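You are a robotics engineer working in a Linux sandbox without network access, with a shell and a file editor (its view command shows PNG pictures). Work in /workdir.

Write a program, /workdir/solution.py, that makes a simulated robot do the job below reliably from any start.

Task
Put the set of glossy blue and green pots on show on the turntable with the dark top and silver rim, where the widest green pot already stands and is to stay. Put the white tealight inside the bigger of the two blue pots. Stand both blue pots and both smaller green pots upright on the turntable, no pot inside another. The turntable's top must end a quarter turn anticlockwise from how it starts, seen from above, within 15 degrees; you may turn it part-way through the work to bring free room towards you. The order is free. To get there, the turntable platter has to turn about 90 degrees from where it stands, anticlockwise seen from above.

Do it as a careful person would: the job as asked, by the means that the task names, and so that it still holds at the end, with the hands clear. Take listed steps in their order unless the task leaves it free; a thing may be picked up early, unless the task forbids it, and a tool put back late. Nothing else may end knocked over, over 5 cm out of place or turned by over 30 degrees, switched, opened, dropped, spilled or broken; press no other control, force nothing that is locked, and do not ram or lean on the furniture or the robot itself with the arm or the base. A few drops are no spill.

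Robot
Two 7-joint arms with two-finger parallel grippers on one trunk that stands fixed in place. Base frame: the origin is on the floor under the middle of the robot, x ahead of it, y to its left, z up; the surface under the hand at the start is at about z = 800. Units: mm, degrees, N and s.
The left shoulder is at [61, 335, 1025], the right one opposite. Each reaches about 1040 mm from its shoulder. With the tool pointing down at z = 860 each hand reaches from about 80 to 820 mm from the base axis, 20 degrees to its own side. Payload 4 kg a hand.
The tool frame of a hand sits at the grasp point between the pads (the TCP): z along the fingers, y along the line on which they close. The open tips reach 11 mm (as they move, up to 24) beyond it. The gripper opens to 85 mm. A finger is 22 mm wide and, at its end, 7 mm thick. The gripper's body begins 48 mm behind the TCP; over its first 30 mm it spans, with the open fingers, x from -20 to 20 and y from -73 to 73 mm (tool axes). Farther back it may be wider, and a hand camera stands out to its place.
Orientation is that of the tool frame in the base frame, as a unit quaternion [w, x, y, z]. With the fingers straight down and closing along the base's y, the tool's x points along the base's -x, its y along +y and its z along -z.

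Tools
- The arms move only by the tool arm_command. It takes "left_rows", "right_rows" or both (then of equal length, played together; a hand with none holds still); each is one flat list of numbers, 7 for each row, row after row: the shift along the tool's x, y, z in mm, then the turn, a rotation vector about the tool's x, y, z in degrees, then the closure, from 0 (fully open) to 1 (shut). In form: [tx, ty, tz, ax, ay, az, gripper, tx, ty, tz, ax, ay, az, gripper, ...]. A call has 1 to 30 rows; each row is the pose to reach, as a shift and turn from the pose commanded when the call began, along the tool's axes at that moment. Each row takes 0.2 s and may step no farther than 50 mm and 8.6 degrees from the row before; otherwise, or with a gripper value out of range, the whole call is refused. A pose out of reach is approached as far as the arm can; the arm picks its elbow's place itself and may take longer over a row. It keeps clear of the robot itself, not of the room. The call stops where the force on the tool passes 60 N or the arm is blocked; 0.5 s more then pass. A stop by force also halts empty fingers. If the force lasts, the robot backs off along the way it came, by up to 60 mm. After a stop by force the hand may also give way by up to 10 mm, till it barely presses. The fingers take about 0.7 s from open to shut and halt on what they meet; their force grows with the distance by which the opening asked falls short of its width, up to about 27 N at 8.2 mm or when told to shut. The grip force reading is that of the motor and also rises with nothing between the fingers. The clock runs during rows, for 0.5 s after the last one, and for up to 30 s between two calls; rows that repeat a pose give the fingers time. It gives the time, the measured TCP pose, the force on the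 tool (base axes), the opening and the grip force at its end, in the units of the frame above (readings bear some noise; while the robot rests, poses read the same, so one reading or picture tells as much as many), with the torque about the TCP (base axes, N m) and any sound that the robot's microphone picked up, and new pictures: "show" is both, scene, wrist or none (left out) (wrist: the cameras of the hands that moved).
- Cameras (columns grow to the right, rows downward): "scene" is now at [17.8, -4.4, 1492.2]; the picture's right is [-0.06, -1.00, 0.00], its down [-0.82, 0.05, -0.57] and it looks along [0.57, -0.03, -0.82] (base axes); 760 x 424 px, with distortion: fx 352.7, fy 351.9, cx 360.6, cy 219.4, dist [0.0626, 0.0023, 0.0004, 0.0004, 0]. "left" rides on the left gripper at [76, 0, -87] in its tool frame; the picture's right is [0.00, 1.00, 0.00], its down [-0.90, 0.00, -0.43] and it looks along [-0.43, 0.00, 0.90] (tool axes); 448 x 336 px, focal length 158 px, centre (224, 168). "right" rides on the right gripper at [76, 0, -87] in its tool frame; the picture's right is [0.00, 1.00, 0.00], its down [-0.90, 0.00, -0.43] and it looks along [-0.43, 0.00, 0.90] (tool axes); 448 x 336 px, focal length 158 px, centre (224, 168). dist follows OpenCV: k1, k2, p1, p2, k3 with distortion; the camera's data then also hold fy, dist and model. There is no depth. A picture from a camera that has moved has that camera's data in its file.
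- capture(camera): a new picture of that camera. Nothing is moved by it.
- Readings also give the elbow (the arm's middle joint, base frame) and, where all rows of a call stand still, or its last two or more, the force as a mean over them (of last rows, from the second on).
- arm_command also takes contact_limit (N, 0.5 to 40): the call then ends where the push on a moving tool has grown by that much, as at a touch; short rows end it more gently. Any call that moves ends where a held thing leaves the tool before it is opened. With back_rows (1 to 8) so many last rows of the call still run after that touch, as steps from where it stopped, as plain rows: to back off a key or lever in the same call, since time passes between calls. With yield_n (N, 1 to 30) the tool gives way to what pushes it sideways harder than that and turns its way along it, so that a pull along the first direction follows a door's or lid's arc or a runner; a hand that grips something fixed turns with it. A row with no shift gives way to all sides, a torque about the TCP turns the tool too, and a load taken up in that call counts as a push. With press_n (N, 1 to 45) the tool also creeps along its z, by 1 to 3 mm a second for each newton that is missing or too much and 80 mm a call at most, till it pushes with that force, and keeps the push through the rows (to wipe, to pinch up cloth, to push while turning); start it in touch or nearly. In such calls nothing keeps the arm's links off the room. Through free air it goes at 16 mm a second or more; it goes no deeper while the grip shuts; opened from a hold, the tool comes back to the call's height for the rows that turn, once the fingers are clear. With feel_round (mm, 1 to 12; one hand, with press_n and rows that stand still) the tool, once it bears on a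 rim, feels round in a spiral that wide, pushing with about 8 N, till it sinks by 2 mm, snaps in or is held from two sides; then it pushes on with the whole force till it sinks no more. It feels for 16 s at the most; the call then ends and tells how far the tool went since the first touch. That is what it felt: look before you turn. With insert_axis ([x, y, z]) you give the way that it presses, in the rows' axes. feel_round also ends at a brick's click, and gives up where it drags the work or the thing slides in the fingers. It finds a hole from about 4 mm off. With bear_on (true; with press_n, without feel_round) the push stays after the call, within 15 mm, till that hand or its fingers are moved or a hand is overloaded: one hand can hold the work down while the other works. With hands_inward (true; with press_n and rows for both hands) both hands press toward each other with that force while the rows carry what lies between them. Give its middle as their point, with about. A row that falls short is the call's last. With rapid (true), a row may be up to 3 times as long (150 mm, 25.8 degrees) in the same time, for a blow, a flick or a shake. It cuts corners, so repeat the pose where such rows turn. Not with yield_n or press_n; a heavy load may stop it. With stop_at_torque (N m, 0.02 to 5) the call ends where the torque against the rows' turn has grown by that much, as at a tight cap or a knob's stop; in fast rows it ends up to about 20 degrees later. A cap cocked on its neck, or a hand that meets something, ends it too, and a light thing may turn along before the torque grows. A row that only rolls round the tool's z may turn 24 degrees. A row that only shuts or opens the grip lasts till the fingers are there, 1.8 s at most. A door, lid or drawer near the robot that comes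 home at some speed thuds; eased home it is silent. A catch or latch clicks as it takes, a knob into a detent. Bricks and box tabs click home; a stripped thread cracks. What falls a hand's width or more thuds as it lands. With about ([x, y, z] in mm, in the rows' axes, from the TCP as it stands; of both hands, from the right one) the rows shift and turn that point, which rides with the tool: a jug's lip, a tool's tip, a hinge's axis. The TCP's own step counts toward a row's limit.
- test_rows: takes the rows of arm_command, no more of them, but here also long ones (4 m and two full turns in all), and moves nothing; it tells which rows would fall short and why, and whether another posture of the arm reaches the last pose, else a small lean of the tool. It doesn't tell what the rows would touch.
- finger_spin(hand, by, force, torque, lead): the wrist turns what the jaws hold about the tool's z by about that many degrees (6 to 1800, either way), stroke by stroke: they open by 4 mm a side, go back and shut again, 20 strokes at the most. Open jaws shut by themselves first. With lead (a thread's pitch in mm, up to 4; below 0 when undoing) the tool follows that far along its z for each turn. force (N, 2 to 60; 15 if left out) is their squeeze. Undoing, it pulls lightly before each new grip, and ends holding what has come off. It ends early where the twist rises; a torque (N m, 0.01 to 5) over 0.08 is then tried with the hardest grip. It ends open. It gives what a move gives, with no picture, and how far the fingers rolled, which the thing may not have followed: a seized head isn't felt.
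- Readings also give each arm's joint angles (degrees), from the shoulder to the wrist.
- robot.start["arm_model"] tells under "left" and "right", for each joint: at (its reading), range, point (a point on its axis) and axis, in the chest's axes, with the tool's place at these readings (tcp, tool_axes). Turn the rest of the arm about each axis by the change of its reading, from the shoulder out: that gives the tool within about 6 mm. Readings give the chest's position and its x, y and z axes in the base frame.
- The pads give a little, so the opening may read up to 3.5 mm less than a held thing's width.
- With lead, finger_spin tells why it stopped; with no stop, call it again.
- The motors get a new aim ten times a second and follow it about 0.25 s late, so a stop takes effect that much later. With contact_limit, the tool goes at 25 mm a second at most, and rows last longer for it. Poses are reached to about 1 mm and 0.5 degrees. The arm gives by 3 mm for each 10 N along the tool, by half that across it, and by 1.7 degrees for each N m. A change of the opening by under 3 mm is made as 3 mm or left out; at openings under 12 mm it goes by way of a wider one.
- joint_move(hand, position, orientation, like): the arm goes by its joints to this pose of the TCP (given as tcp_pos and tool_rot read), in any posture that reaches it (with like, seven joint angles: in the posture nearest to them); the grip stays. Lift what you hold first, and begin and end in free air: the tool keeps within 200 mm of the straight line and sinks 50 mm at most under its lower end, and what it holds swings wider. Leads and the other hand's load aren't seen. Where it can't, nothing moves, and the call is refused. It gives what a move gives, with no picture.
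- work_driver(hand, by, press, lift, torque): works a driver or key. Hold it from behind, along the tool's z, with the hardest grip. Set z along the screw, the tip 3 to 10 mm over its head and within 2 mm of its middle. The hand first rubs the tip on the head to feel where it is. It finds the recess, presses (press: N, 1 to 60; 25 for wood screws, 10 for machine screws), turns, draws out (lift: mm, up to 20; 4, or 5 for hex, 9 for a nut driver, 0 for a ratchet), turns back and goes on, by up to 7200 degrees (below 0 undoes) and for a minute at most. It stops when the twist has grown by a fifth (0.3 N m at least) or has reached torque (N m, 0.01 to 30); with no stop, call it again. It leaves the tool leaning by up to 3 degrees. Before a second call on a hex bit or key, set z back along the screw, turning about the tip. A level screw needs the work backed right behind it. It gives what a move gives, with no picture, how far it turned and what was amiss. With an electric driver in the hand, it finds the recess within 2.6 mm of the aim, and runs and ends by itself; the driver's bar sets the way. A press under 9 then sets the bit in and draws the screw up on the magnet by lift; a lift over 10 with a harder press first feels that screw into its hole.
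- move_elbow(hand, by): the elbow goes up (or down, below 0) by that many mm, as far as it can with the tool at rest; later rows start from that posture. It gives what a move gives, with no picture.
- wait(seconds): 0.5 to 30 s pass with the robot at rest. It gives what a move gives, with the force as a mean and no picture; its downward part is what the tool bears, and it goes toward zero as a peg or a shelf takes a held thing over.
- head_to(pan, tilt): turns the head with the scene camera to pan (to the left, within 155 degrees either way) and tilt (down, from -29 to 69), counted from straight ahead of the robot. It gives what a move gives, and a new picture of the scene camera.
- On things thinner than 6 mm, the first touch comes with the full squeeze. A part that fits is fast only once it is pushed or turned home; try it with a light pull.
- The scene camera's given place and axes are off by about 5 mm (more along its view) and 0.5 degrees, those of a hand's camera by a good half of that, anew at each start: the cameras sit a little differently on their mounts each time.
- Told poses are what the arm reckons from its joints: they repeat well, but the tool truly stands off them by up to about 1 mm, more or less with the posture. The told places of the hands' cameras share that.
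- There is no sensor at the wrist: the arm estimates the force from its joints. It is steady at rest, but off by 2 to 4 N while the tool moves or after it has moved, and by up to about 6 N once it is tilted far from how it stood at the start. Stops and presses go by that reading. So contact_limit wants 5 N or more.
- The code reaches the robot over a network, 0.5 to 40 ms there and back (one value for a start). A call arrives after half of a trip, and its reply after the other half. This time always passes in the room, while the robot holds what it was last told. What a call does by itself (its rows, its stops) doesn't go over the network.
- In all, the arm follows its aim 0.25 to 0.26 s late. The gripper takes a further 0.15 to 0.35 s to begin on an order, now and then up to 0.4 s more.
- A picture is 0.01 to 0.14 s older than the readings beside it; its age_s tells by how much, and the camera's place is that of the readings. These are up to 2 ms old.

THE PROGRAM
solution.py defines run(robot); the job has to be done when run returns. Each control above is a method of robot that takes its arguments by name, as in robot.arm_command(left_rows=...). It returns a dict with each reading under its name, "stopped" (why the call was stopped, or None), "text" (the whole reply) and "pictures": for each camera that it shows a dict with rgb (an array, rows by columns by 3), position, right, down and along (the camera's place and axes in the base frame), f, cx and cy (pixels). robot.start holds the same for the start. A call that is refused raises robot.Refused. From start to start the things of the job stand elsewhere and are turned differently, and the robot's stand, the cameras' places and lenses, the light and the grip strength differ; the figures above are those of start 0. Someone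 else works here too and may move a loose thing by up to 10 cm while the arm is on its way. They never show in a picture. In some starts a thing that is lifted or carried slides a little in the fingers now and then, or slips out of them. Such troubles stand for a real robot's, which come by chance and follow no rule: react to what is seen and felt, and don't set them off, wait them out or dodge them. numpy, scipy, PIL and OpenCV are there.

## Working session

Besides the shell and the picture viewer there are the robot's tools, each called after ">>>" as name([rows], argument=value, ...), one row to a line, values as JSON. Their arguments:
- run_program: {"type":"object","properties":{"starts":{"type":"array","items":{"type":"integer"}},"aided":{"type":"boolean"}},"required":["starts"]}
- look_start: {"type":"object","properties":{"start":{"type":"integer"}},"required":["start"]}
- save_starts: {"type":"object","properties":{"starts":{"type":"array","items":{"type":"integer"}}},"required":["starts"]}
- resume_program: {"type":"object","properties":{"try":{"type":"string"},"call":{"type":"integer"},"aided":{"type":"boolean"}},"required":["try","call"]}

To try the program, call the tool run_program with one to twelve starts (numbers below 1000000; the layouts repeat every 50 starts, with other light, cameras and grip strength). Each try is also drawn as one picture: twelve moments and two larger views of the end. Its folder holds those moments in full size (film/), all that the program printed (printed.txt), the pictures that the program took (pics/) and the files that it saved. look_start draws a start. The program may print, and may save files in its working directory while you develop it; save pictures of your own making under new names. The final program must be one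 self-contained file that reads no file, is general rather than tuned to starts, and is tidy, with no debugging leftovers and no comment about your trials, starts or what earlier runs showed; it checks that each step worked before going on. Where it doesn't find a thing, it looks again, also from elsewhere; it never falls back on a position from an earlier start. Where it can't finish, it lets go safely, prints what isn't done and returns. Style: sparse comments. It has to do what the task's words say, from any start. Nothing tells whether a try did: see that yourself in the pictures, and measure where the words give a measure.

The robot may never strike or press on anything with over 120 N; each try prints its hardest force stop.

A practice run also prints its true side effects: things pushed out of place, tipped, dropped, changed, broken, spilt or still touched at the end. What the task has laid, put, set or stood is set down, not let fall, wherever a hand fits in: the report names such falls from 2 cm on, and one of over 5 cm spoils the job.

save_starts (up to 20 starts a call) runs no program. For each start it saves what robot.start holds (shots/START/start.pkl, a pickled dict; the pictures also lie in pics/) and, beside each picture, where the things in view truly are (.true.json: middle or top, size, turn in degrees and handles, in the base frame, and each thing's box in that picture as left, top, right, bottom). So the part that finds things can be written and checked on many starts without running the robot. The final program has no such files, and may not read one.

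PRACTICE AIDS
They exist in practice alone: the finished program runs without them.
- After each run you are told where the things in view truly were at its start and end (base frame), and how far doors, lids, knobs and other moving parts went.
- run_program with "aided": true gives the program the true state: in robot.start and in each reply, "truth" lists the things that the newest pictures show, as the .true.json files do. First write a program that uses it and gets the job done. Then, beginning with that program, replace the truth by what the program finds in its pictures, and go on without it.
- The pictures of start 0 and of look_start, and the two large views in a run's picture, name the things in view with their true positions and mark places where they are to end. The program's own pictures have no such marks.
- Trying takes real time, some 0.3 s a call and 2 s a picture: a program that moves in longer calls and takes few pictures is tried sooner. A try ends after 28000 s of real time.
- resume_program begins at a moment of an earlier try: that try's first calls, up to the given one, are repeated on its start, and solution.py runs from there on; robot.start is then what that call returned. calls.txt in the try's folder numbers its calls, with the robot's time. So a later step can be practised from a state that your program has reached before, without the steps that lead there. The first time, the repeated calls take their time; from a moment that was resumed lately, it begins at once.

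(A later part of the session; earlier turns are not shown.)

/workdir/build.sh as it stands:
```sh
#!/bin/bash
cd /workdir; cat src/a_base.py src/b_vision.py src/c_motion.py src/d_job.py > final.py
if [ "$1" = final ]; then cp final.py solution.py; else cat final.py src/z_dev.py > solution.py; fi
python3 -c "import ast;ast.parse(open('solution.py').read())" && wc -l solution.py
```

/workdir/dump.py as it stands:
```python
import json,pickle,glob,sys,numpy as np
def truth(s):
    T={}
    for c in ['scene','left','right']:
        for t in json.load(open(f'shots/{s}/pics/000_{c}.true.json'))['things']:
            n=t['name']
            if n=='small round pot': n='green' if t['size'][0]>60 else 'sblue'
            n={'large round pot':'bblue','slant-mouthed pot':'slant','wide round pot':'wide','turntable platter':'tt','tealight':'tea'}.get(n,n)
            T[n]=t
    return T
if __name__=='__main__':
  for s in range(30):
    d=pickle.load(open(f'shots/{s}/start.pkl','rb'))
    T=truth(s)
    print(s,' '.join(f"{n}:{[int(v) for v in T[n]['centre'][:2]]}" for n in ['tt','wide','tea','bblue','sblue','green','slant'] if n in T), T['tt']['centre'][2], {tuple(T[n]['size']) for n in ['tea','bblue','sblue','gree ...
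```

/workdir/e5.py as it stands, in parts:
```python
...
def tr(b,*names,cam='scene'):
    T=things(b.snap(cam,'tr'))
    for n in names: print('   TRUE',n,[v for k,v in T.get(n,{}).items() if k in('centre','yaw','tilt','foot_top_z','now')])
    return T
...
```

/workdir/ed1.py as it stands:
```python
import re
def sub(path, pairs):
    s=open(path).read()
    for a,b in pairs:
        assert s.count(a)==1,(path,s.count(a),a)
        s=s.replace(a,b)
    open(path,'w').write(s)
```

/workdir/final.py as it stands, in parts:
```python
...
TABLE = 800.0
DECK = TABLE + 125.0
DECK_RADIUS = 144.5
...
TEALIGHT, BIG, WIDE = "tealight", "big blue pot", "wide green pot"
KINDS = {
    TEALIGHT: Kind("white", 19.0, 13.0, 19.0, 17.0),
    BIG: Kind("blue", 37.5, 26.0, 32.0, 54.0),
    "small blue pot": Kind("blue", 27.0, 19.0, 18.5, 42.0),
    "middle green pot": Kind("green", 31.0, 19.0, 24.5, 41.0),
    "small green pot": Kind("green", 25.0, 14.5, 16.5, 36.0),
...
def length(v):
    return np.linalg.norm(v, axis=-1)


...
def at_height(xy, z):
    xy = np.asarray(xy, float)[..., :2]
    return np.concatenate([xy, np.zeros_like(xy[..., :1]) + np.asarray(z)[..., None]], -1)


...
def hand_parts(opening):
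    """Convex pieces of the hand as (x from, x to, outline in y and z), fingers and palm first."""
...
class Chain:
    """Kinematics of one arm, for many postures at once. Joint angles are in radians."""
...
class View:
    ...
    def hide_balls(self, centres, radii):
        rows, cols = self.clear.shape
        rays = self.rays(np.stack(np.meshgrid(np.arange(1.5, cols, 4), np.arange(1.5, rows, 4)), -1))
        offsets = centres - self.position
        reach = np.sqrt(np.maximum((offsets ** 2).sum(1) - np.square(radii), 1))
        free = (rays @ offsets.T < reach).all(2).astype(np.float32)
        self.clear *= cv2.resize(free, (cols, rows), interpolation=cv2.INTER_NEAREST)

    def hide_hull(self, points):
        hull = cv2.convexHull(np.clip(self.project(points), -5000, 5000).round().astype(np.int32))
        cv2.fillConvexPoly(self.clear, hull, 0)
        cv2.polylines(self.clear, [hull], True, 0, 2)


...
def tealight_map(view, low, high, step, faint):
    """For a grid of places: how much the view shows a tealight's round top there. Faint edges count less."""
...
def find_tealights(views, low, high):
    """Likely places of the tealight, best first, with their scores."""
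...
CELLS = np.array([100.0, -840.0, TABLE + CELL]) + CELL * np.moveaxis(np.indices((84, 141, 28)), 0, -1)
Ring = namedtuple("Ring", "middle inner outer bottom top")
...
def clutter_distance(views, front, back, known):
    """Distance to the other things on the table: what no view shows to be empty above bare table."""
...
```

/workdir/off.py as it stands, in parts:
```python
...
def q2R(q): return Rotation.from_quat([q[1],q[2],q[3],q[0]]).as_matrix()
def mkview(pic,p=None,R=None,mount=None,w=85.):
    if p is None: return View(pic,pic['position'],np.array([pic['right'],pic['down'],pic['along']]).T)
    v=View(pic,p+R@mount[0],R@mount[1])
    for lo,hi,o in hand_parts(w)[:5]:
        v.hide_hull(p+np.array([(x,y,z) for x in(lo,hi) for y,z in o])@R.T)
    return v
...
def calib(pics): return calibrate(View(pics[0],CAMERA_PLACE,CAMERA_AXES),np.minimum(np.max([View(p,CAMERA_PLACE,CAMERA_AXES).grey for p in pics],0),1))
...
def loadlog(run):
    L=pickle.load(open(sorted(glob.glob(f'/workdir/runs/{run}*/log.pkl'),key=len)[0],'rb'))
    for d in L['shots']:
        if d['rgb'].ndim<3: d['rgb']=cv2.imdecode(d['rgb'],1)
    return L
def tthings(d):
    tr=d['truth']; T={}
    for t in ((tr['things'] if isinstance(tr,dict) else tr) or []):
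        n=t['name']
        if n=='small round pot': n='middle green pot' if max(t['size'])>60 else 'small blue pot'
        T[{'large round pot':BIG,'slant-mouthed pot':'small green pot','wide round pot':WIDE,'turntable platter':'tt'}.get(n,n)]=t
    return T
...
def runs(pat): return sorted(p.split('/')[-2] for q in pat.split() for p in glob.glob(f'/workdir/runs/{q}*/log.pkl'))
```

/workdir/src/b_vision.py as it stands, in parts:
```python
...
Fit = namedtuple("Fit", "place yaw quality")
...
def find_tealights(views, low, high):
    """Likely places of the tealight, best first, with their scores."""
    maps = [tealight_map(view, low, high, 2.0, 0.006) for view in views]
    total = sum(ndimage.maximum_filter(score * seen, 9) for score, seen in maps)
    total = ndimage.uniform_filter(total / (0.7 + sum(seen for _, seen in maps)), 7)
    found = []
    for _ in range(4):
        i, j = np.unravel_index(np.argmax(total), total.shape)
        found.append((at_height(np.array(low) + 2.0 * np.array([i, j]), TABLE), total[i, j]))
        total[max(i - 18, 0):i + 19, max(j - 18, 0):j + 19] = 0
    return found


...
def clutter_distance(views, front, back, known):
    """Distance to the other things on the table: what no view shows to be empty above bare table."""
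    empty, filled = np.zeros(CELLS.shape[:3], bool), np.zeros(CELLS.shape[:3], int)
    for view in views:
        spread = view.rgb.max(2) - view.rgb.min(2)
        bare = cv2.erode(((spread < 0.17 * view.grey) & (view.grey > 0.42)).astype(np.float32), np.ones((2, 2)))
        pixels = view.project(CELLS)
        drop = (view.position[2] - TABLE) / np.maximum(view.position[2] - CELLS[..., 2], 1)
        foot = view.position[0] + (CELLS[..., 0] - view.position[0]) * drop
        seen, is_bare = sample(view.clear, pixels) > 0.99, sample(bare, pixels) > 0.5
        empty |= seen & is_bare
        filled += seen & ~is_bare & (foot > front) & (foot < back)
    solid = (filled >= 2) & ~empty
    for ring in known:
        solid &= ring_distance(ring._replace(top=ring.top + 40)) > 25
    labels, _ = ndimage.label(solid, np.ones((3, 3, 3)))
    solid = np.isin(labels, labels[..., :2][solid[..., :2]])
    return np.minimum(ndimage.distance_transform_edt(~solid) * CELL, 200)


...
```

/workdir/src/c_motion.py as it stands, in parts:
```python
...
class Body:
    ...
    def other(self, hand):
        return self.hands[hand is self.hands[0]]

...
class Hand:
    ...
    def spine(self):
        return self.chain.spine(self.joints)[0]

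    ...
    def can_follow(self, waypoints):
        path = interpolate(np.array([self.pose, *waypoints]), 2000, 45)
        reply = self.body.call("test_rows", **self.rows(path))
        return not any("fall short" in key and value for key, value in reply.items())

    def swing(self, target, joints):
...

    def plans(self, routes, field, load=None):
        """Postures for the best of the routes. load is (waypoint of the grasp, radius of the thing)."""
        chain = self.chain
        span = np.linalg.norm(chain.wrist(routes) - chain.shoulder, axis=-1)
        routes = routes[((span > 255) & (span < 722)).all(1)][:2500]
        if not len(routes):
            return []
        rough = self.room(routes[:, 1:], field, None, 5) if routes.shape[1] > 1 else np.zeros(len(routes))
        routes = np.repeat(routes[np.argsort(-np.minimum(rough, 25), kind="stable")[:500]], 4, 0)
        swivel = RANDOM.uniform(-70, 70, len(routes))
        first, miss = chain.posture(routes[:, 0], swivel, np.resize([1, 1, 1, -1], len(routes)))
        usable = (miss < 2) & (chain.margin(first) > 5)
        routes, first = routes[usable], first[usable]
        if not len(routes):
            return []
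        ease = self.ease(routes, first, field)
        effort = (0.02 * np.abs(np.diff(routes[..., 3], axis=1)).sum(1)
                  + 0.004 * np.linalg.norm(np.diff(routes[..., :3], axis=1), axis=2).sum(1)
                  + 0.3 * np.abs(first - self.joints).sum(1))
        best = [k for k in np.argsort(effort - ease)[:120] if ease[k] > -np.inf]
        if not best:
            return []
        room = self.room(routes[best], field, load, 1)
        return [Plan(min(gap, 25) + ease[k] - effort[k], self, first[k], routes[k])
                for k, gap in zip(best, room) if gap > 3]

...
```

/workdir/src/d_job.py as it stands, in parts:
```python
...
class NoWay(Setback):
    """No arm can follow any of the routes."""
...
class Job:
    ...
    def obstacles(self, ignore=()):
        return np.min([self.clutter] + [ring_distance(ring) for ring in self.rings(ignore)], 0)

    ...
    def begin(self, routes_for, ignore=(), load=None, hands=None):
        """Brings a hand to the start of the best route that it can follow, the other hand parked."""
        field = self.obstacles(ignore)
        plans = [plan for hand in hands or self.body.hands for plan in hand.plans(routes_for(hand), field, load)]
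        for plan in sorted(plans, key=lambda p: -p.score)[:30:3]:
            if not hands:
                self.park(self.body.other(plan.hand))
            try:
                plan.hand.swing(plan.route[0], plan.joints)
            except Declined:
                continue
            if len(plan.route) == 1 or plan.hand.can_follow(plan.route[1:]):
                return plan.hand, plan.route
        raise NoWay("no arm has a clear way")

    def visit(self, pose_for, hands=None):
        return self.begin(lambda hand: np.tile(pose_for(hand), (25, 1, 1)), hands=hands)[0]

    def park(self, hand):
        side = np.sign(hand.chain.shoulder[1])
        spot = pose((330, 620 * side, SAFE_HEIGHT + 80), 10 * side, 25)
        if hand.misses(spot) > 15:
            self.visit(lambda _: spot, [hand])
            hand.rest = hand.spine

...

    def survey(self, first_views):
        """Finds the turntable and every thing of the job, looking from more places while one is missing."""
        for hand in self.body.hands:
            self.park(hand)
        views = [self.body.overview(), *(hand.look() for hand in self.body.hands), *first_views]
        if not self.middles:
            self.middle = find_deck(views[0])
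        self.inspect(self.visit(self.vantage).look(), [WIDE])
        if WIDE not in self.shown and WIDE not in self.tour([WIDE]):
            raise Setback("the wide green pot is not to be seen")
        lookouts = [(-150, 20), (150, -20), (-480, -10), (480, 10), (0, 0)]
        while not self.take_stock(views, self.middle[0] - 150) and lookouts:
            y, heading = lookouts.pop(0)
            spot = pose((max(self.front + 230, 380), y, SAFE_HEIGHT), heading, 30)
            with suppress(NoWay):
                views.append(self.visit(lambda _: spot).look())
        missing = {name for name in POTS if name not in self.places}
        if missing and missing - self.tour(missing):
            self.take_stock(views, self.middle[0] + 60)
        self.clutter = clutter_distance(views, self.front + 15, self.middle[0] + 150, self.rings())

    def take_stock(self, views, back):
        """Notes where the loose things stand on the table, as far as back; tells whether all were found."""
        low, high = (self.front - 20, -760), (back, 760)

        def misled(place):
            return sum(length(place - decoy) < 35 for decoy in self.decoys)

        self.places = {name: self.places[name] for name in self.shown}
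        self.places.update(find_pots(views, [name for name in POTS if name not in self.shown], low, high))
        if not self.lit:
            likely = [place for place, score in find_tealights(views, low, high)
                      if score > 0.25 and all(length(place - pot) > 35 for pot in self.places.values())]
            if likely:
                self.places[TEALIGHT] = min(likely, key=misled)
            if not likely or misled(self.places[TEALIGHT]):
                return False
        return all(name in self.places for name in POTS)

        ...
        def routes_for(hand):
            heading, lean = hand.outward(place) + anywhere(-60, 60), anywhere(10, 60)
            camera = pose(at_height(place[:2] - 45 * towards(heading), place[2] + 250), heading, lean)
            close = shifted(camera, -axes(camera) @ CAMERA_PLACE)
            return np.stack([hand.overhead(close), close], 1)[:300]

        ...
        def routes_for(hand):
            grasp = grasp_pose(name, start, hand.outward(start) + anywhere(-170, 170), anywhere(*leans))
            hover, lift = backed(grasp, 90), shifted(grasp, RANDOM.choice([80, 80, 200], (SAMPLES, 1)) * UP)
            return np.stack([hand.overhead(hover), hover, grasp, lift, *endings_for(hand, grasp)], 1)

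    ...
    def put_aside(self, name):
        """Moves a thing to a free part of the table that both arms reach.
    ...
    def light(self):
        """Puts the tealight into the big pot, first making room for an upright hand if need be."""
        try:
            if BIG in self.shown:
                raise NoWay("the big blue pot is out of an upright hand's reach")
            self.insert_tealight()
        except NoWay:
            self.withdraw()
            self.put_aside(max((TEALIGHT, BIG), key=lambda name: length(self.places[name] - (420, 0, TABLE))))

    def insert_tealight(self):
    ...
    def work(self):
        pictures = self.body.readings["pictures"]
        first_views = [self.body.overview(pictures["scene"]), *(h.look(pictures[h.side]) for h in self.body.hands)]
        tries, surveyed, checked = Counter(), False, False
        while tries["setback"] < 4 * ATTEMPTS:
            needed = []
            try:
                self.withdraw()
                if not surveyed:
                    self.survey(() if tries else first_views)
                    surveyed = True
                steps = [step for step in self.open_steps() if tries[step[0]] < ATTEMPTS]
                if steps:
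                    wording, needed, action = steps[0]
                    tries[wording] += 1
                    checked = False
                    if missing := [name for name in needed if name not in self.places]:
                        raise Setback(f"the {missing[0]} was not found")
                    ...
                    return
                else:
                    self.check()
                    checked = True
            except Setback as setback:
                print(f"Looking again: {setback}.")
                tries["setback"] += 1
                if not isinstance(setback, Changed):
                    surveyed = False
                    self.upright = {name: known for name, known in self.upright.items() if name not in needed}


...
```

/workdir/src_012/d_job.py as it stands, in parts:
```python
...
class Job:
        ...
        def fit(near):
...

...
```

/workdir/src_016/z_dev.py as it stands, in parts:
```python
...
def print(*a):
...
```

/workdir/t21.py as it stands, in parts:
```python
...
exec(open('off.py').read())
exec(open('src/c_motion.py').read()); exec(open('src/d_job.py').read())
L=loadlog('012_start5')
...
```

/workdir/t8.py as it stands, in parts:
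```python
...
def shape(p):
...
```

View /workdir/v/s.png

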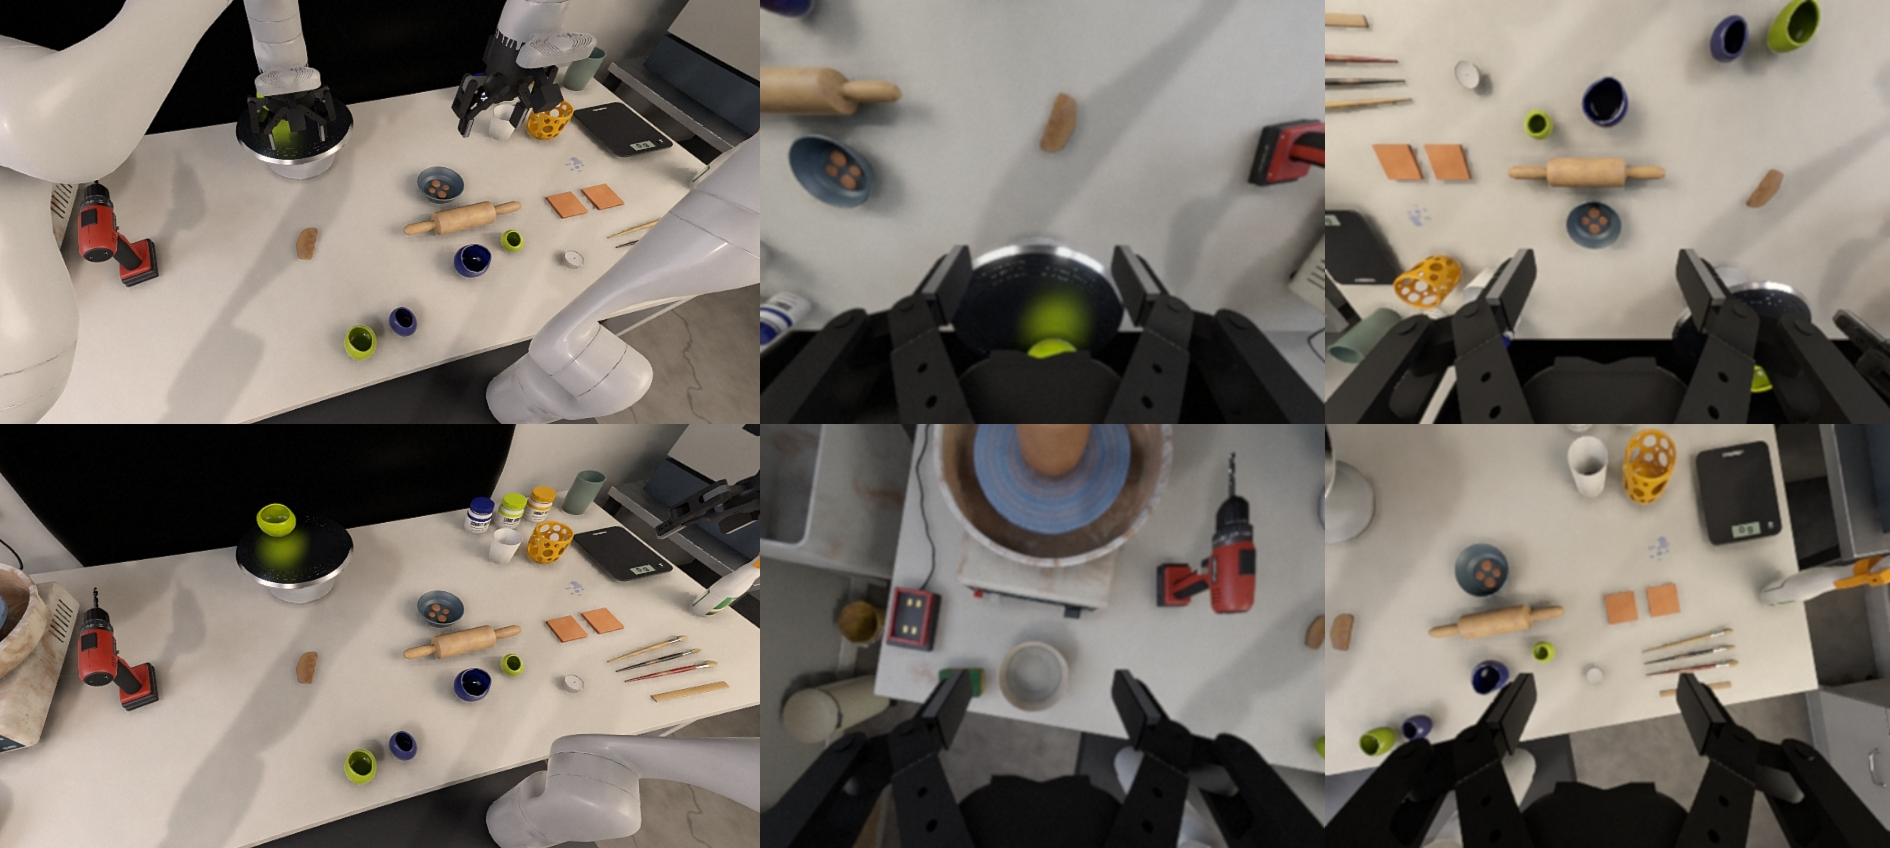

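```bash
cd /workdir; cat > sv.py <<'E'
exec(open('off.py').read())
def survey_views(run,k0=0,first=True):
    L=loadlog(run); st=L['start']; C={h:Chain(st,h) for h in('left','right')}
    M={h:calib([st['pictures'][h]]+[d for d in L['shots'][:k0+3] if d['cam']==h and d[h+'_w']>84.4]) for h in C}
    def mk(pic,cam,P,Q,W):
        if cam=='scene':
            v=mkview(pic)
            for h in C:
                v.hide_balls(C[h].spine(np.radians(Q[h]))[0],62.)
                for lo,hi,o in hand_parts(85): v.hide_hull(P[h][0]+np.array([(x,y,z) for x in(lo,hi) for y,z in o])@P[h][1].T)
        else:
            v=mkview(pic,*P[cam],M[cam],W[cam]); o='left' if cam=='right' else 'right'
            v.hide_balls(C[o].spine(np.radians(Q[o]))[0],70.)
        return v
    V=[mk(d,d['cam'],{h:d[h+'_pose'] for h in C},{h:d[h+'_q'] for h in C},{h:d[h+'_w'] for h in C}) for d in L['shots'][k0:k0+3]]
    if first: V+=[mk(st['pictures'][c],c,{h:(np.array(st[h+'_tcp_pos']),q2R(st[h+'_tool_rot'])) for h in C},{h:st[h+'_joint angles'] for h in C},{h:85 for h in C}) for c in('scene','left','right')]
    T={}
    for d in L['shots'][k0:k0+4][::-1]: T.update(tthings(d))
    return V,T
E
cat > t26.py <<'E'
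exec(open('sv.py').read())
for r in runs('012 015 016 017'):
    V,T=survey_views(r); mid=T['tt']['centre']; low,high=(mid[0]-680,-760),(mid[0]-150,760); c=np.array(T[TEALIGHT]['centre'][:2])
    f=find_tealights(V,low,high); f3=find_tealights(V[:3],low,high)
    maps=[tealight_map(v,low,high,2.0,0.006) for v in V]
    def per(p):
        i,j=((p[:2]-low)/2).round().astype(int)
        return [round(float((s*k)[max(i-4,0):i+5,max(j-4,0):j+5].max()),2) if k[i,j] else None for s,k in maps]
    sh=lambda f:[('T' if np.hypot(*(p[:2]-c))<20 else p[:2].astype(int).tolist(),round(float(s),2)) for p,s in f[:2]]
    print(r,sh(f),sh(f3),per(c),per(next(p for p,s in f if np.hypot(*(p[:2]-c))>20)))
E
python3 t26.py
```

```text
012_start1 [('T', 0.54), ([334, 720], 0.32)] [([166, -28], 0.38), ('T', 0.37)] [0.57, None, None, 0.56, 0.68, 0.69] [0.41, 0.3, None, 0.36, None, None]
012_start11 [('T', 0.54), ([408, 698], 0.3)] [('T', 0.47), ([200, -524], 0.26)] [0.64, None, 0.64, 0.62, None, 0.67] [0.42, 0.24, None, None, None, None]
012_start2 [('T', 0.59), ([326, -702], 0.36)] [('T', 0.49), ([270, -682], 0.25)] [0.77, None, 0.56, 0.79, 0.67, 0.6] [None, None, 0.31, None, None, None]
012_start3 [('T', 0.59), ([164, 96], 0.33)] [('T', 0.48), ([224, 760], 0.32)] [0.61, None, 0.67, 0.56, None, 0.65] [0.52, None, None, 0.49, None, 0.24]
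012_start4 [('T', 0.65), ([224, -734], 0.37)] [('T', 0.55), ([224, -734], 0.37)] [0.86, None, 0.64, 0.88, 0.63, 0.7] [None, None, None, None, None, None]
012_start5 [('T', 0.64), ([164, 84], 0.38)] [('T', 0.55), ([224, -746], 0.33)] [0.75, None, 0.74, 0.74, 0.73, 0.72] [0.52, None, None, 0.5, None, None]
015_start1 [('T', 0.54), ([362, 698], 0.32)] [('T', 0.36), ([166, -22], 0.35)] [0.55, None, None, 0.56, 0.69, 0.7] [0.34, 0.23, None, 0.34, None, None]
015_start5 [('T', 0.63), ([164, 84], 0.38)] [('T', 0.53), ([224, -746], 0.34)] [0.75, None, 0.69, 0.74, 0.73, 0.72] [0.52, None, None, 0.5, None, None]
015_start6 [('T', 0.53), ([494, 706], 0.28)] [('T', 0.46), ([250, -470], 0.26)] [0.51, None, 0.67, 0.51, 0.66, 0.58] [0.49, 0.11, None, 0.45, None, None]
015_start7 [('T', 0.62), ([224, -746], 0.33)] [('T', 0.46), ([224, -746], 0.33)] [0.79, None, None, 0.79, 0.68, 0.66] [None, None, None, None, None, None]
016_start10 [('T', 0.55), ([264, -760], 0.48)] [('T', 0.48), ([712, 434], 0.35)] [0.69, None, 0.61, 0.71, None, 0.58] [None, None, None, None, None, None]
016_start8 [('T', 0.56), ([158, 202], 0.37)] [('T', 0.48), ([158, 202], 0.44)] [0.62, None, 0.63, 0.63, 0.66, 0.57] [None, None, None, None, 0.0, None]
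016_start9 [('T', 0.59), ([238, 760], 0.34)] [('T', 0.51), ([168, -28], 0.35)] [0.7, None, 0.69, 0.7, None, 0.71] [None, None, None, None, None, None]
017_start12 [('T', 0.62), ([226, -760], 0.29)] [('T', 0.55), ([264, 760], 0.4)] [0.79, None, 0.7, 0.79, 0.71, 0.56] [None, None, None, None, None, None]
017_start13 [('T', 0.57), ([162, -374], 0.48)] [('T', 0.48), ([168, -54], 0.37)] [0.7, None, 0.6, 0.72, None, 0.7] [None, None, None, None, None, None]
017_start14 [('T', 0.61), ([212, -508], 0.28)] [('T', 0.57), ([218, 36], 0.27)] [0.62, None, None, 0.65, None, 0.7] [0.47, None, 0.05, None, None, None]
017_start15 [('T', 0.55), ([222, -538], 0.29)] [('T', 0.48), ([270, 726], 0.25)] [0.51, None, 0.59, 0.52, None, 0.67] [0.49, None, 0.09, None, None, 0.13]
017_start16 [('T', 0.54), ([222, -734], 0.37)] [('T', 0.45), ([222, -734], 0.37)] [0.6, None, 0.61, 0.61, 0.6, 0.67] [None, None, None, None, None, None]
017_start17 [([204, 294], 0.59), ('T', 0.56)] [([100, -388], 0.51), ('T', 0.46)] [0.67, None, 0.58, 0.67, None, 0.74] [None, None, None, None, None, None]
```

```bash
cd /workdir; cat > t26.py <<'E'
exec(open('sv.py').read())
def ft(maps,low,prior):
    total = sum(ndimage.maximum_filter(score * seen, 9)*seen for score, seen in maps)
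    total = ndimage.uniform_filter(total / (prior + sum(seen for _, seen in maps)), 7)
    return total
R=[]
for r in runs('012_start[1-4] 015 016 017'):
    V,T=survey_views(r); mid=T['tt']['centre']; low,high=(mid[0]-680,-760),(mid[0]-150,760); c=np.array(T[TEALIGHT]['centre'][:2])
    row=[]
    for faint in (0.006,0.012,0.02):
        maps=[tealight_map(v,low,high,2.0,faint) for v in V]
        for m in (maps,maps[:3]):
            t=ft(m,low,0.7); i,j=((c-low)/2).round().astype(int)
            a=t[max(i-6,0):i+7,max(j-6,0):j+7].max(); t[max(i-18,0):i+19,max(j-18,0):j+19]=0
            row+=[a,t.max()]
    R.append(row); print(r.ljust(12),np.round(row,2))
R=np.array(R); print(R.min(0),R.max(0),(R[:,::2]/R[:,1::2]).min(0),sep='\n')
E
python3 t26.py
```

```text
012_start1   [0.54 0.29 0.37 0.28 0.48 0.24 0.33 0.26 0.4  0.22 0.28 0.24]
012_start11  [0.54 0.26 0.47 0.26 0.44 0.23 0.39 0.22 0.35 0.2  0.32 0.2 ]
012_start2   [0.59 0.29 0.49 0.24 0.51 0.23 0.42 0.22 0.4  0.21 0.33 0.19]
012_start3   [0.53 0.33 0.48 0.3  0.46 0.28 0.42 0.25 0.39 0.25 0.36 0.23]
012_start4   [0.65 0.28 0.55 0.31 0.59 0.25 0.5  0.25 0.5  0.22 0.43 0.22]
015_start1   [0.54 0.3  0.36 0.28 0.48 0.24 0.32 0.25 0.4  0.21 0.27 0.23]
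015_start5   [0.63 0.38 0.53 0.31 0.57 0.33 0.47 0.27 0.47 0.31 0.39 0.25]
015_start6   [0.53 0.28 0.46 0.26 0.43 0.24 0.37 0.19 0.34 0.19 0.29 0.18]
015_start7   [0.62 0.31 0.46 0.27 0.55 0.23 0.41 0.24 0.45 0.21 0.34 0.22]
016_start10  [0.55 0.25 0.48 0.28 0.47 0.23 0.41 0.19 0.37 0.21 0.33 0.17]
016_start8   [0.56 0.3  0.48 0.33 0.47 0.25 0.4  0.28 0.36 0.22 0.31 0.25]
016_start9   [0.59 0.27 0.51 0.28 0.51 0.25 0.45 0.27 0.43 0.23 0.37 0.25]
017_start12  [0.62 0.29 0.55 0.24 0.55 0.22 0.49 0.2  0.47 0.2  0.41 0.19]
017_start13  [0.57 0.34 0.48 0.27 0.49 0.32 0.41 0.25 0.38 0.29 0.33 0.23]
017_start14  [0.53 0.26 0.37 0.23 0.42 0.21 0.29 0.2  0.33 0.19 0.22 0.18]
017_start15  [0.55 0.28 0.48 0.25 0.47 0.24 0.41 0.22 0.37 0.21 0.32 0.19]
017_start16  [0.54 0.28 0.45 0.3  0.44 0.24 0.38 0.26 0.34 0.22 0.3  0.24]
017_start17  [0.56 0.3  0.46 0.3  0.48 0.23 0.38 0.23 0.39 0.21 0.3  0.2 ]
[0.53 0.25 0.36 0.23 0.42 0.21 0.29 0.19 0.33 0.19 0.22 0.17]
[0.65 0.38 0.55 0.33 0.59 0.33 0.5  0.28 0.5  0.31 0.43 0.25]
[1.59 1.27 1.52 1.25 1.31 1.16]
```

```bash
cd /workdir; cat > e.py <<'E'
from ed1 import sub
sub('src/b_vision.py',[
('ndimage.maximum_filter(score * seen, 9) for score','ndimage.maximum_filter(score * seen, 9) * seen for score'),
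])
sub('src/d_job.py',[
('''            likely = [place for place, score in find_tealights(views, low, high)
                      if score > 0.25 and all(length(place - pot) > 35 for pot in self.places.values())]
            if likely:
                self.places[TEALIGHT] = min(likely, key=misled)
            if not likely or misled(self.places[TEALIGHT]):
                return False
''','''            likely = [fit for fit in find_tealights(views, low, high)
                      if fit.quality > 0.25 and all(length(fit.place - pot) > 35 for pot in self.places.values())]
            if not likely:
                return False
            best = min(likely, key=misled)
            self.places[TEALIGHT] = best.place
            if misled(best) or best.quality < 0.42:
                return False
'''),
('''        def misled(place):
            return sum(length(place - decoy) < 35 for decoy in self.decoys)
''','''        def misled(fit):
            return sum(length(fit.place - decoy) < 35 for decoy in self.decoys)
'''),
('''            self.put_aside(max((TEALIGHT, BIG), key=lambda name: length(self.places[name] - (420, 0, TABLE))))
''','''            farther = max((TEALIGHT, BIG), key=lambda name: length(self.places[name] - (420, 0, TABLE)))
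            self.decoys.append(self.places[farther])
            self.put_aside(farther)
'''),
])
sub('src/b_vision.py',[
('"""Likely places of the tealight, best first, with their scores."""','"""Likely places of the tealight, best first."""'),
('found.append((at_height(np.array(low) + 2.0 * np.array([i, j]), TABLE), total[i, j]))','found.append(Fit(at_height(np.array(low) + 2.0 * np.array([i, j]), TABLE), None, total[i, j]))'),
])
E
python3 e.py && ./build.sh; for r in runs/01[5-7]*; do echo -n "${r#runs/} "; awk '/plans/{a=b; b=$2" "$3" "$4} /route.*platter/{print a" | "b" | "$2}' $r/dev.txt; done; cat t21.py
```

```text
1562 solution.py
015_start1 left 78 26.4 | right 120 23.1 | left
015_start5 left 69 30.3 | right 120 22.1 | left
015_start6 left 120 36.0 | right 120 29.7 | left
015_start7 left 106 25.3 | right 120 20.4 | left
016_start10 left 120 32.8 | right 120 21.7 | left
016_start8 left 105 19.7 | right 94 11.9 | left
016_start9 left 70 13.7 | right 120 3.8 | left
017_start12 left 120 34.8 | right 120 23.9 | left
017_start13 left 94 29.8 | right 120 23.5 | left
017_start14 left 14 14.2 | right 73 15.4 | right
017_start15 left 120 32.8 | right 120 26.1 | left
017_start16 left 70 28.9 | right 120 26.2 | left
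017_start17 left 8 8.2 | right 48 2.6 | left
import sys,time
exec(open('off.py').read())
exec(open('src/c_motion.py').read()); exec(open('src/d_job.py').read())
L=loadlog('012_start5')
class R: start=L['start']
job=Job(R)
for h in job.body.hands:
    s=np.sign(h.chain.shoulder[1]); sp=pose((330,620*s,SAFE_HEIGHT+80),10*s,25); h.rest=h.chain.spine(h.chain.posture(sp[None],np.zeros(1),1)[0])[0]
job.middle=np.array([830.,50])
def begin(routes_for,ignore=(),load=None,hands=None):
    field=job.obstacles(ignore)
    P=[h.plans(routes_for(h),field,load) for h in job.body.hands]
    print([len(p) for p in P],end=' ')
    P=sum(P,[])
    if P:
        b=max(P,key=lambda p:p.score); print(round(b.score),b.hand.side,[np.round(r).astype(int).tolist() for r in b.route[[2,-3] if len(b.route)>2 else [1]]],'low',[(r[:3]+hand_points(60)@axes(r).T)[:,2].min().round() for r in b.route[[2,-3]]] if len(b.route)>2 else '')
    else: print()
    raise NoWay
job.begin=begin
for xy in ((423,-225),(230,-340),(230,0),(560,400),(600,0),(250,500)):
  for name in ('small green pot',BIG):
    job.places={name:np.array([*xy,800.])}; job.upright={name:False}
    print(xy,end=' ')
    with suppress(NoWay): job.put_aside(name)
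  with suppress(NoWay): job.peek(name)
for o in ((-86,0),(86,0),(0,120),(125,0)):
    name='small blue pot'; job.shown={name:np.array(o,float)}; job.places={name:job.on_deck(np.array(o,float))}; job.upright={name:False}
    print(o,end=' ')
    with suppress(NoWay): job.put_aside(name)
    with suppress(NoWay): job.peek(name)
```

```bash
cd /workdir; cat > t27.py <<'E'
import sys
exec(open('sv.py').read())
ims=[]
for r in sys.argv[1:]:
    V,T=survey_views(r); mid=np.array(T['tt']['centre'][:2],float)
    rings=[Ring(np.array(T[n]['centre'],float),0,KINDS[n].radius+1,T[n]['foot_top_z'][0],T[n]['foot_top_z'][1]) for n in KINDS if n in T]
    rings+=[Ring(mid,0,96,TABLE,TABLE+45),Ring(mid,0,DECK_RADIUS,DECK-26,DECK-22),Ring(mid,DECK_RADIUS,DECK_RADIUS+4,DECK-11,DECK)]
    D=clutter_distance(V,mid[0]-660+15,mid[0]+150,rings)
    H=((D==0)*(CELLS[...,2]-800)).max(2)
    im=cv2.applyColorMap(np.clip(H,0,255).astype(np.uint8),cv2.COLORMAP_TURBO); im[H==0]=255
    im=cv2.resize(im[::-1,::-1],None,fx=5,fy=5,interpolation=cv2.INTER_NEAREST)
    px=lambda p:(int(im.shape[1]-((p[1]+840)/12+.5)*5),int(im.shape[0]-((p[0]-100)/12+.5)*5))
    for g in rings: cv2.circle(im,px(g.middle),int(g.outer/12*5),(0,0,0),1)
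    cv2.putText(im,r,(5,20),0,0.6,(0,0,0)); ims.append(im)
cv2.imwrite('v/s.png',np.vstack([np.hstack(ims[i:i+2]) for i in range(0,len(ims),2)]))
E
python3 t27.py 017_start15 017_start17 017_start14 016_start9
```

```text
(no output)
```

View /workdir/v/s.png

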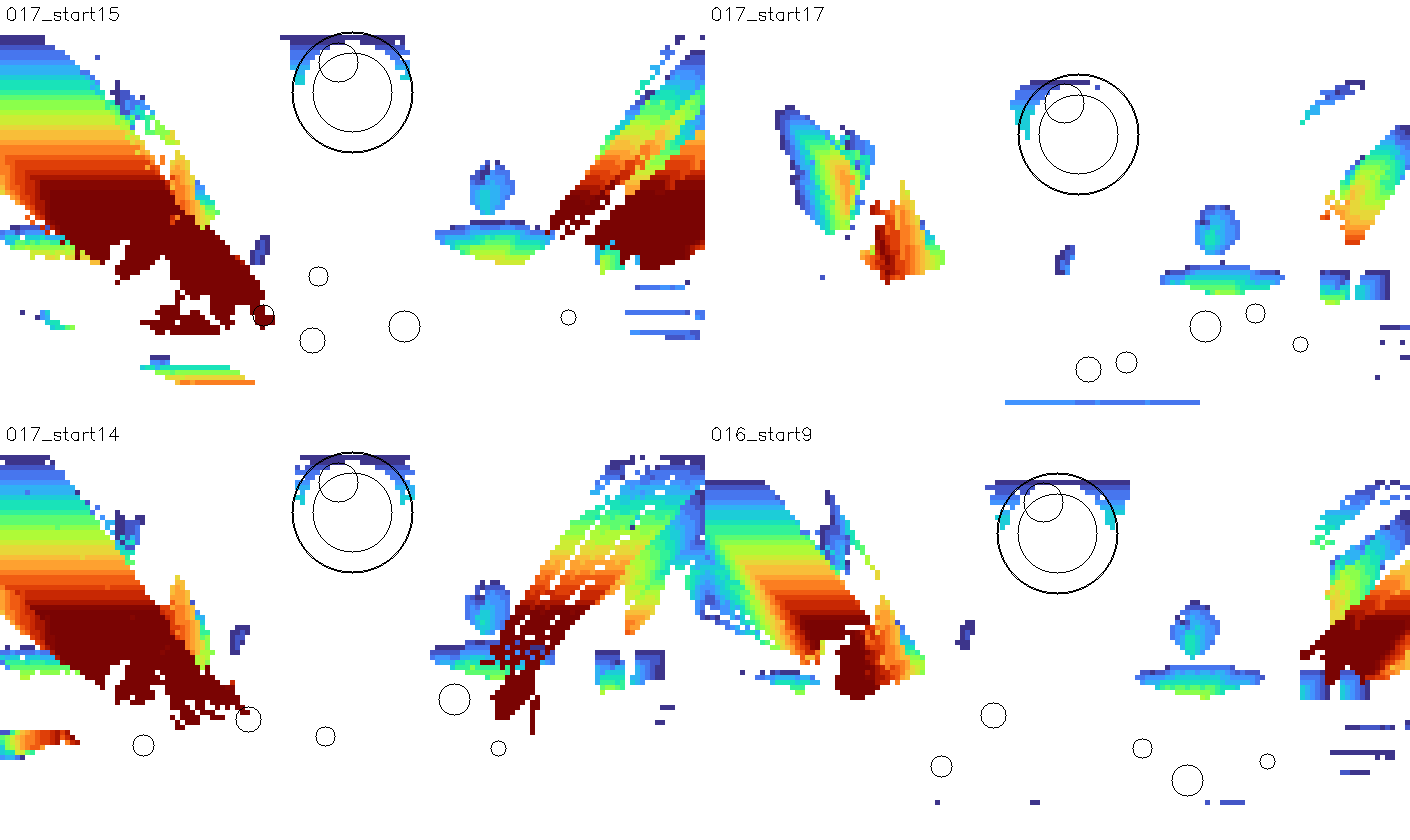

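```bash
cd /workdir; cat > e.py <<'E'
from ed1 import sub
sub('src/b_vision.py',[
('solid = (filled >= 2) & ~empty','solid = (filled >= np.where(CELLS[..., 2] > TABLE + 200, 3, 2)) & ~empty'),
])
E
python3 e.py; python3 t27.py 017_start15 017_start13 017_start14 016_start9 017_start12 017_start16
```

```text
(no output)
```

View /workdir/v/s.png

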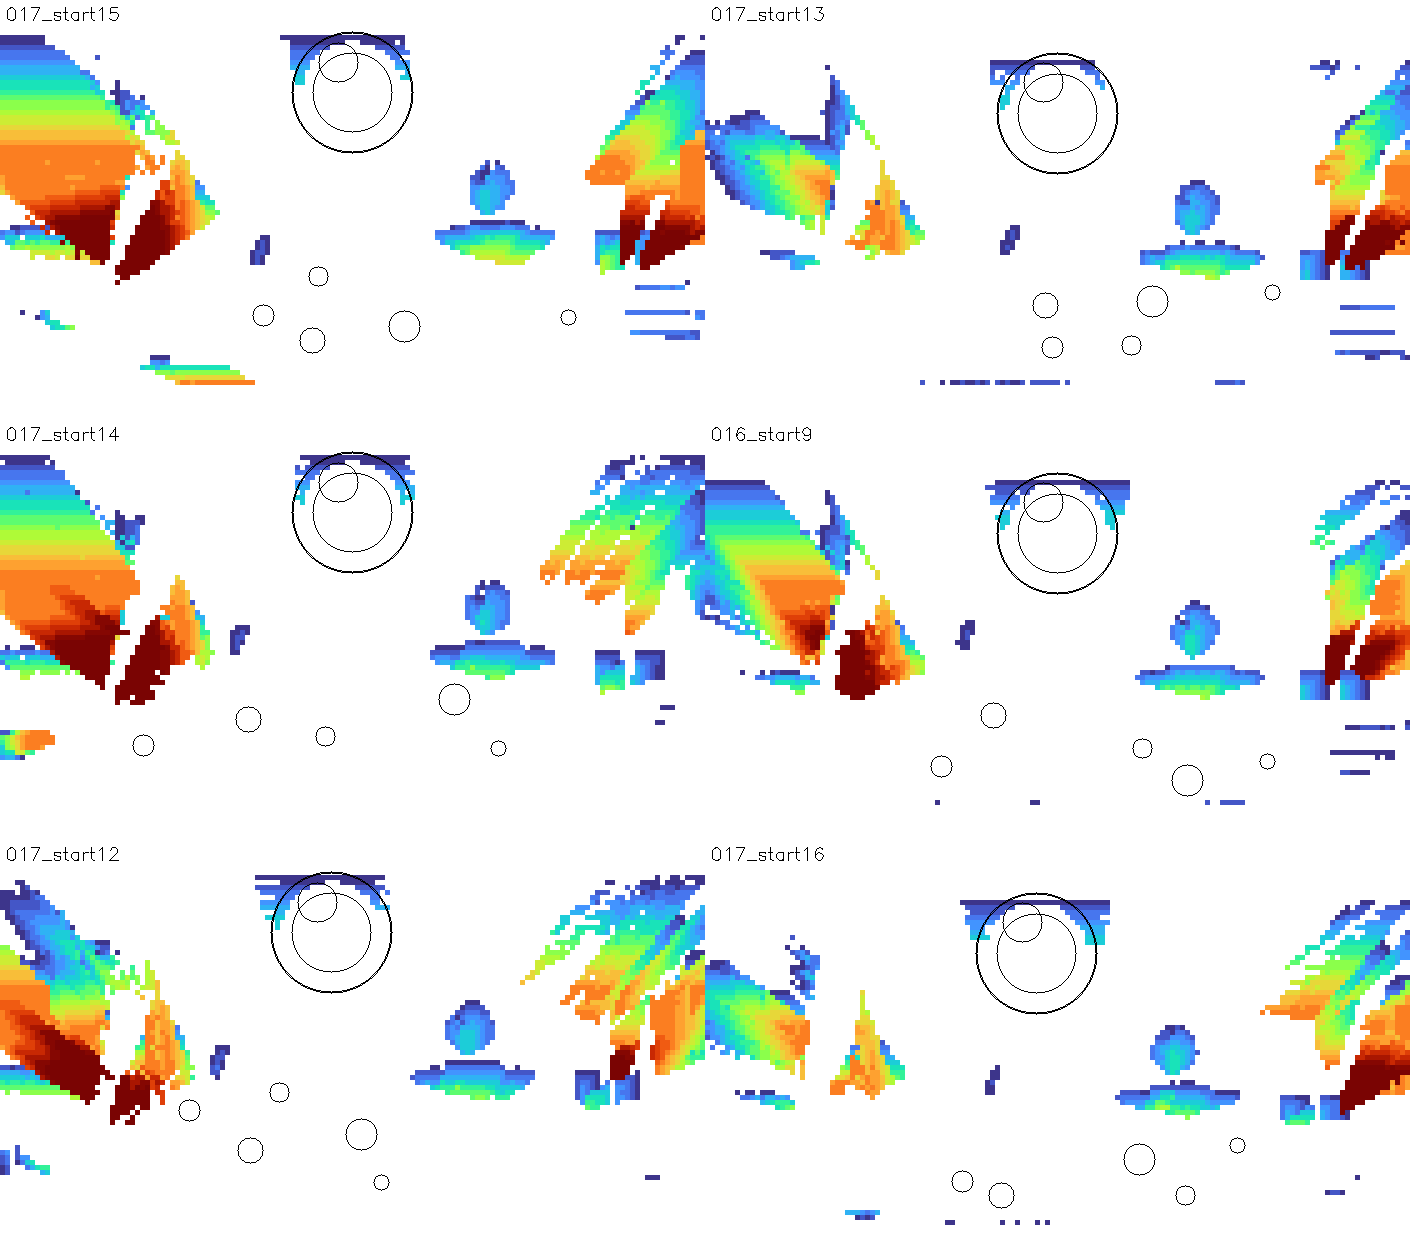

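```bash
cd /workdir; cat > e.py <<'E'
from ed1 import sub
sub('src/c_motion.py',[
('''    def plans(self, routes, field, load=None):
        """Postures for the best of the routes. load is (waypoint of the grasp, radius of the thing)."""
''','''    def plans(self, routes, field, load, ample):
        """Postures for the best of the routes, those with ample room first.

        load is None or (waypoint of the grasp, radius of the thing).
        """
'''),
('-np.minimum(rough, 25), kind','-np.minimum(rough, ample), kind'),
])
sub('src/d_job.py',[
('''        field = self.obstacles(ignore)
        plans = [plan for hand in hands or self.body.hands for plan in hand.plans(routes_for(hand), field, load)]
        for plan in sorted(plans, key=lambda p: -p.score)[:30:3]:
            if not hands:
                self.park(self.body.other(plan.hand))
            try:
                plan.hand.swing(plan.route[0], plan.joints)
            except Declined:
                continue
            if len(plan.route) == 1 or plan.hand.can_follow(plan.route[1:]):
                return plan.hand, plan.route
        raise NoWay("no arm has a clear way")
''','''        field = self.obstacles(ignore)
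        for ample in (25, 8):
            plans = [plan for hand in hands or self.body.hands
                     for plan in hand.plans(routes_for(hand), field, load, ample)]
            for plan in sorted(plans, key=lambda p: -p.score)[:30:3]:
                if not hands:
                    self.park(self.body.other(plan.hand))
                try:
                    plan.hand.swing(plan.route[0], plan.joints)
                except Declined:
                    continue
                if len(plan.route) == 1 or plan.hand.can_follow(plan.route[1:]):
                    return plan.hand, plan.route
        raise NoWay("no arm has a clear way")
'''),
('''    def survey(self, first_views):
        """Finds the turntable and every thing of the job, looking from more places while one is missing."""
''','''    def survey(self, first_views, thorough):
        """Finds the turntable and every thing of the job, looking from more places while one is missing."""
'''),
('''        while not self.take_stock(views, self.middle[0] - 150) and lookouts:
''','''        while (not self.take_stock(views, self.middle[0] - 150) or thorough) and lookouts:
'''),
('''tries, surveyed, checked = Counter(), False, False''','''tries, surveyed, blocked, checked = Counter(), False, False, False'''),
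('self.survey(() if tries else first_views)','self.survey(() if tries else first_views, blocked)'),
('''                    surveyed = False
''','''                    surveyed, blocked = False, isinstance(setback, NoWay)
'''),
])
sub('src/z_dev.py',[('routes, field, load=None):\n    if routes','routes, field, load, ample):\n    if routes')])
E
python3 e.py && ./build.sh
```

```text
1567 solution.py
```

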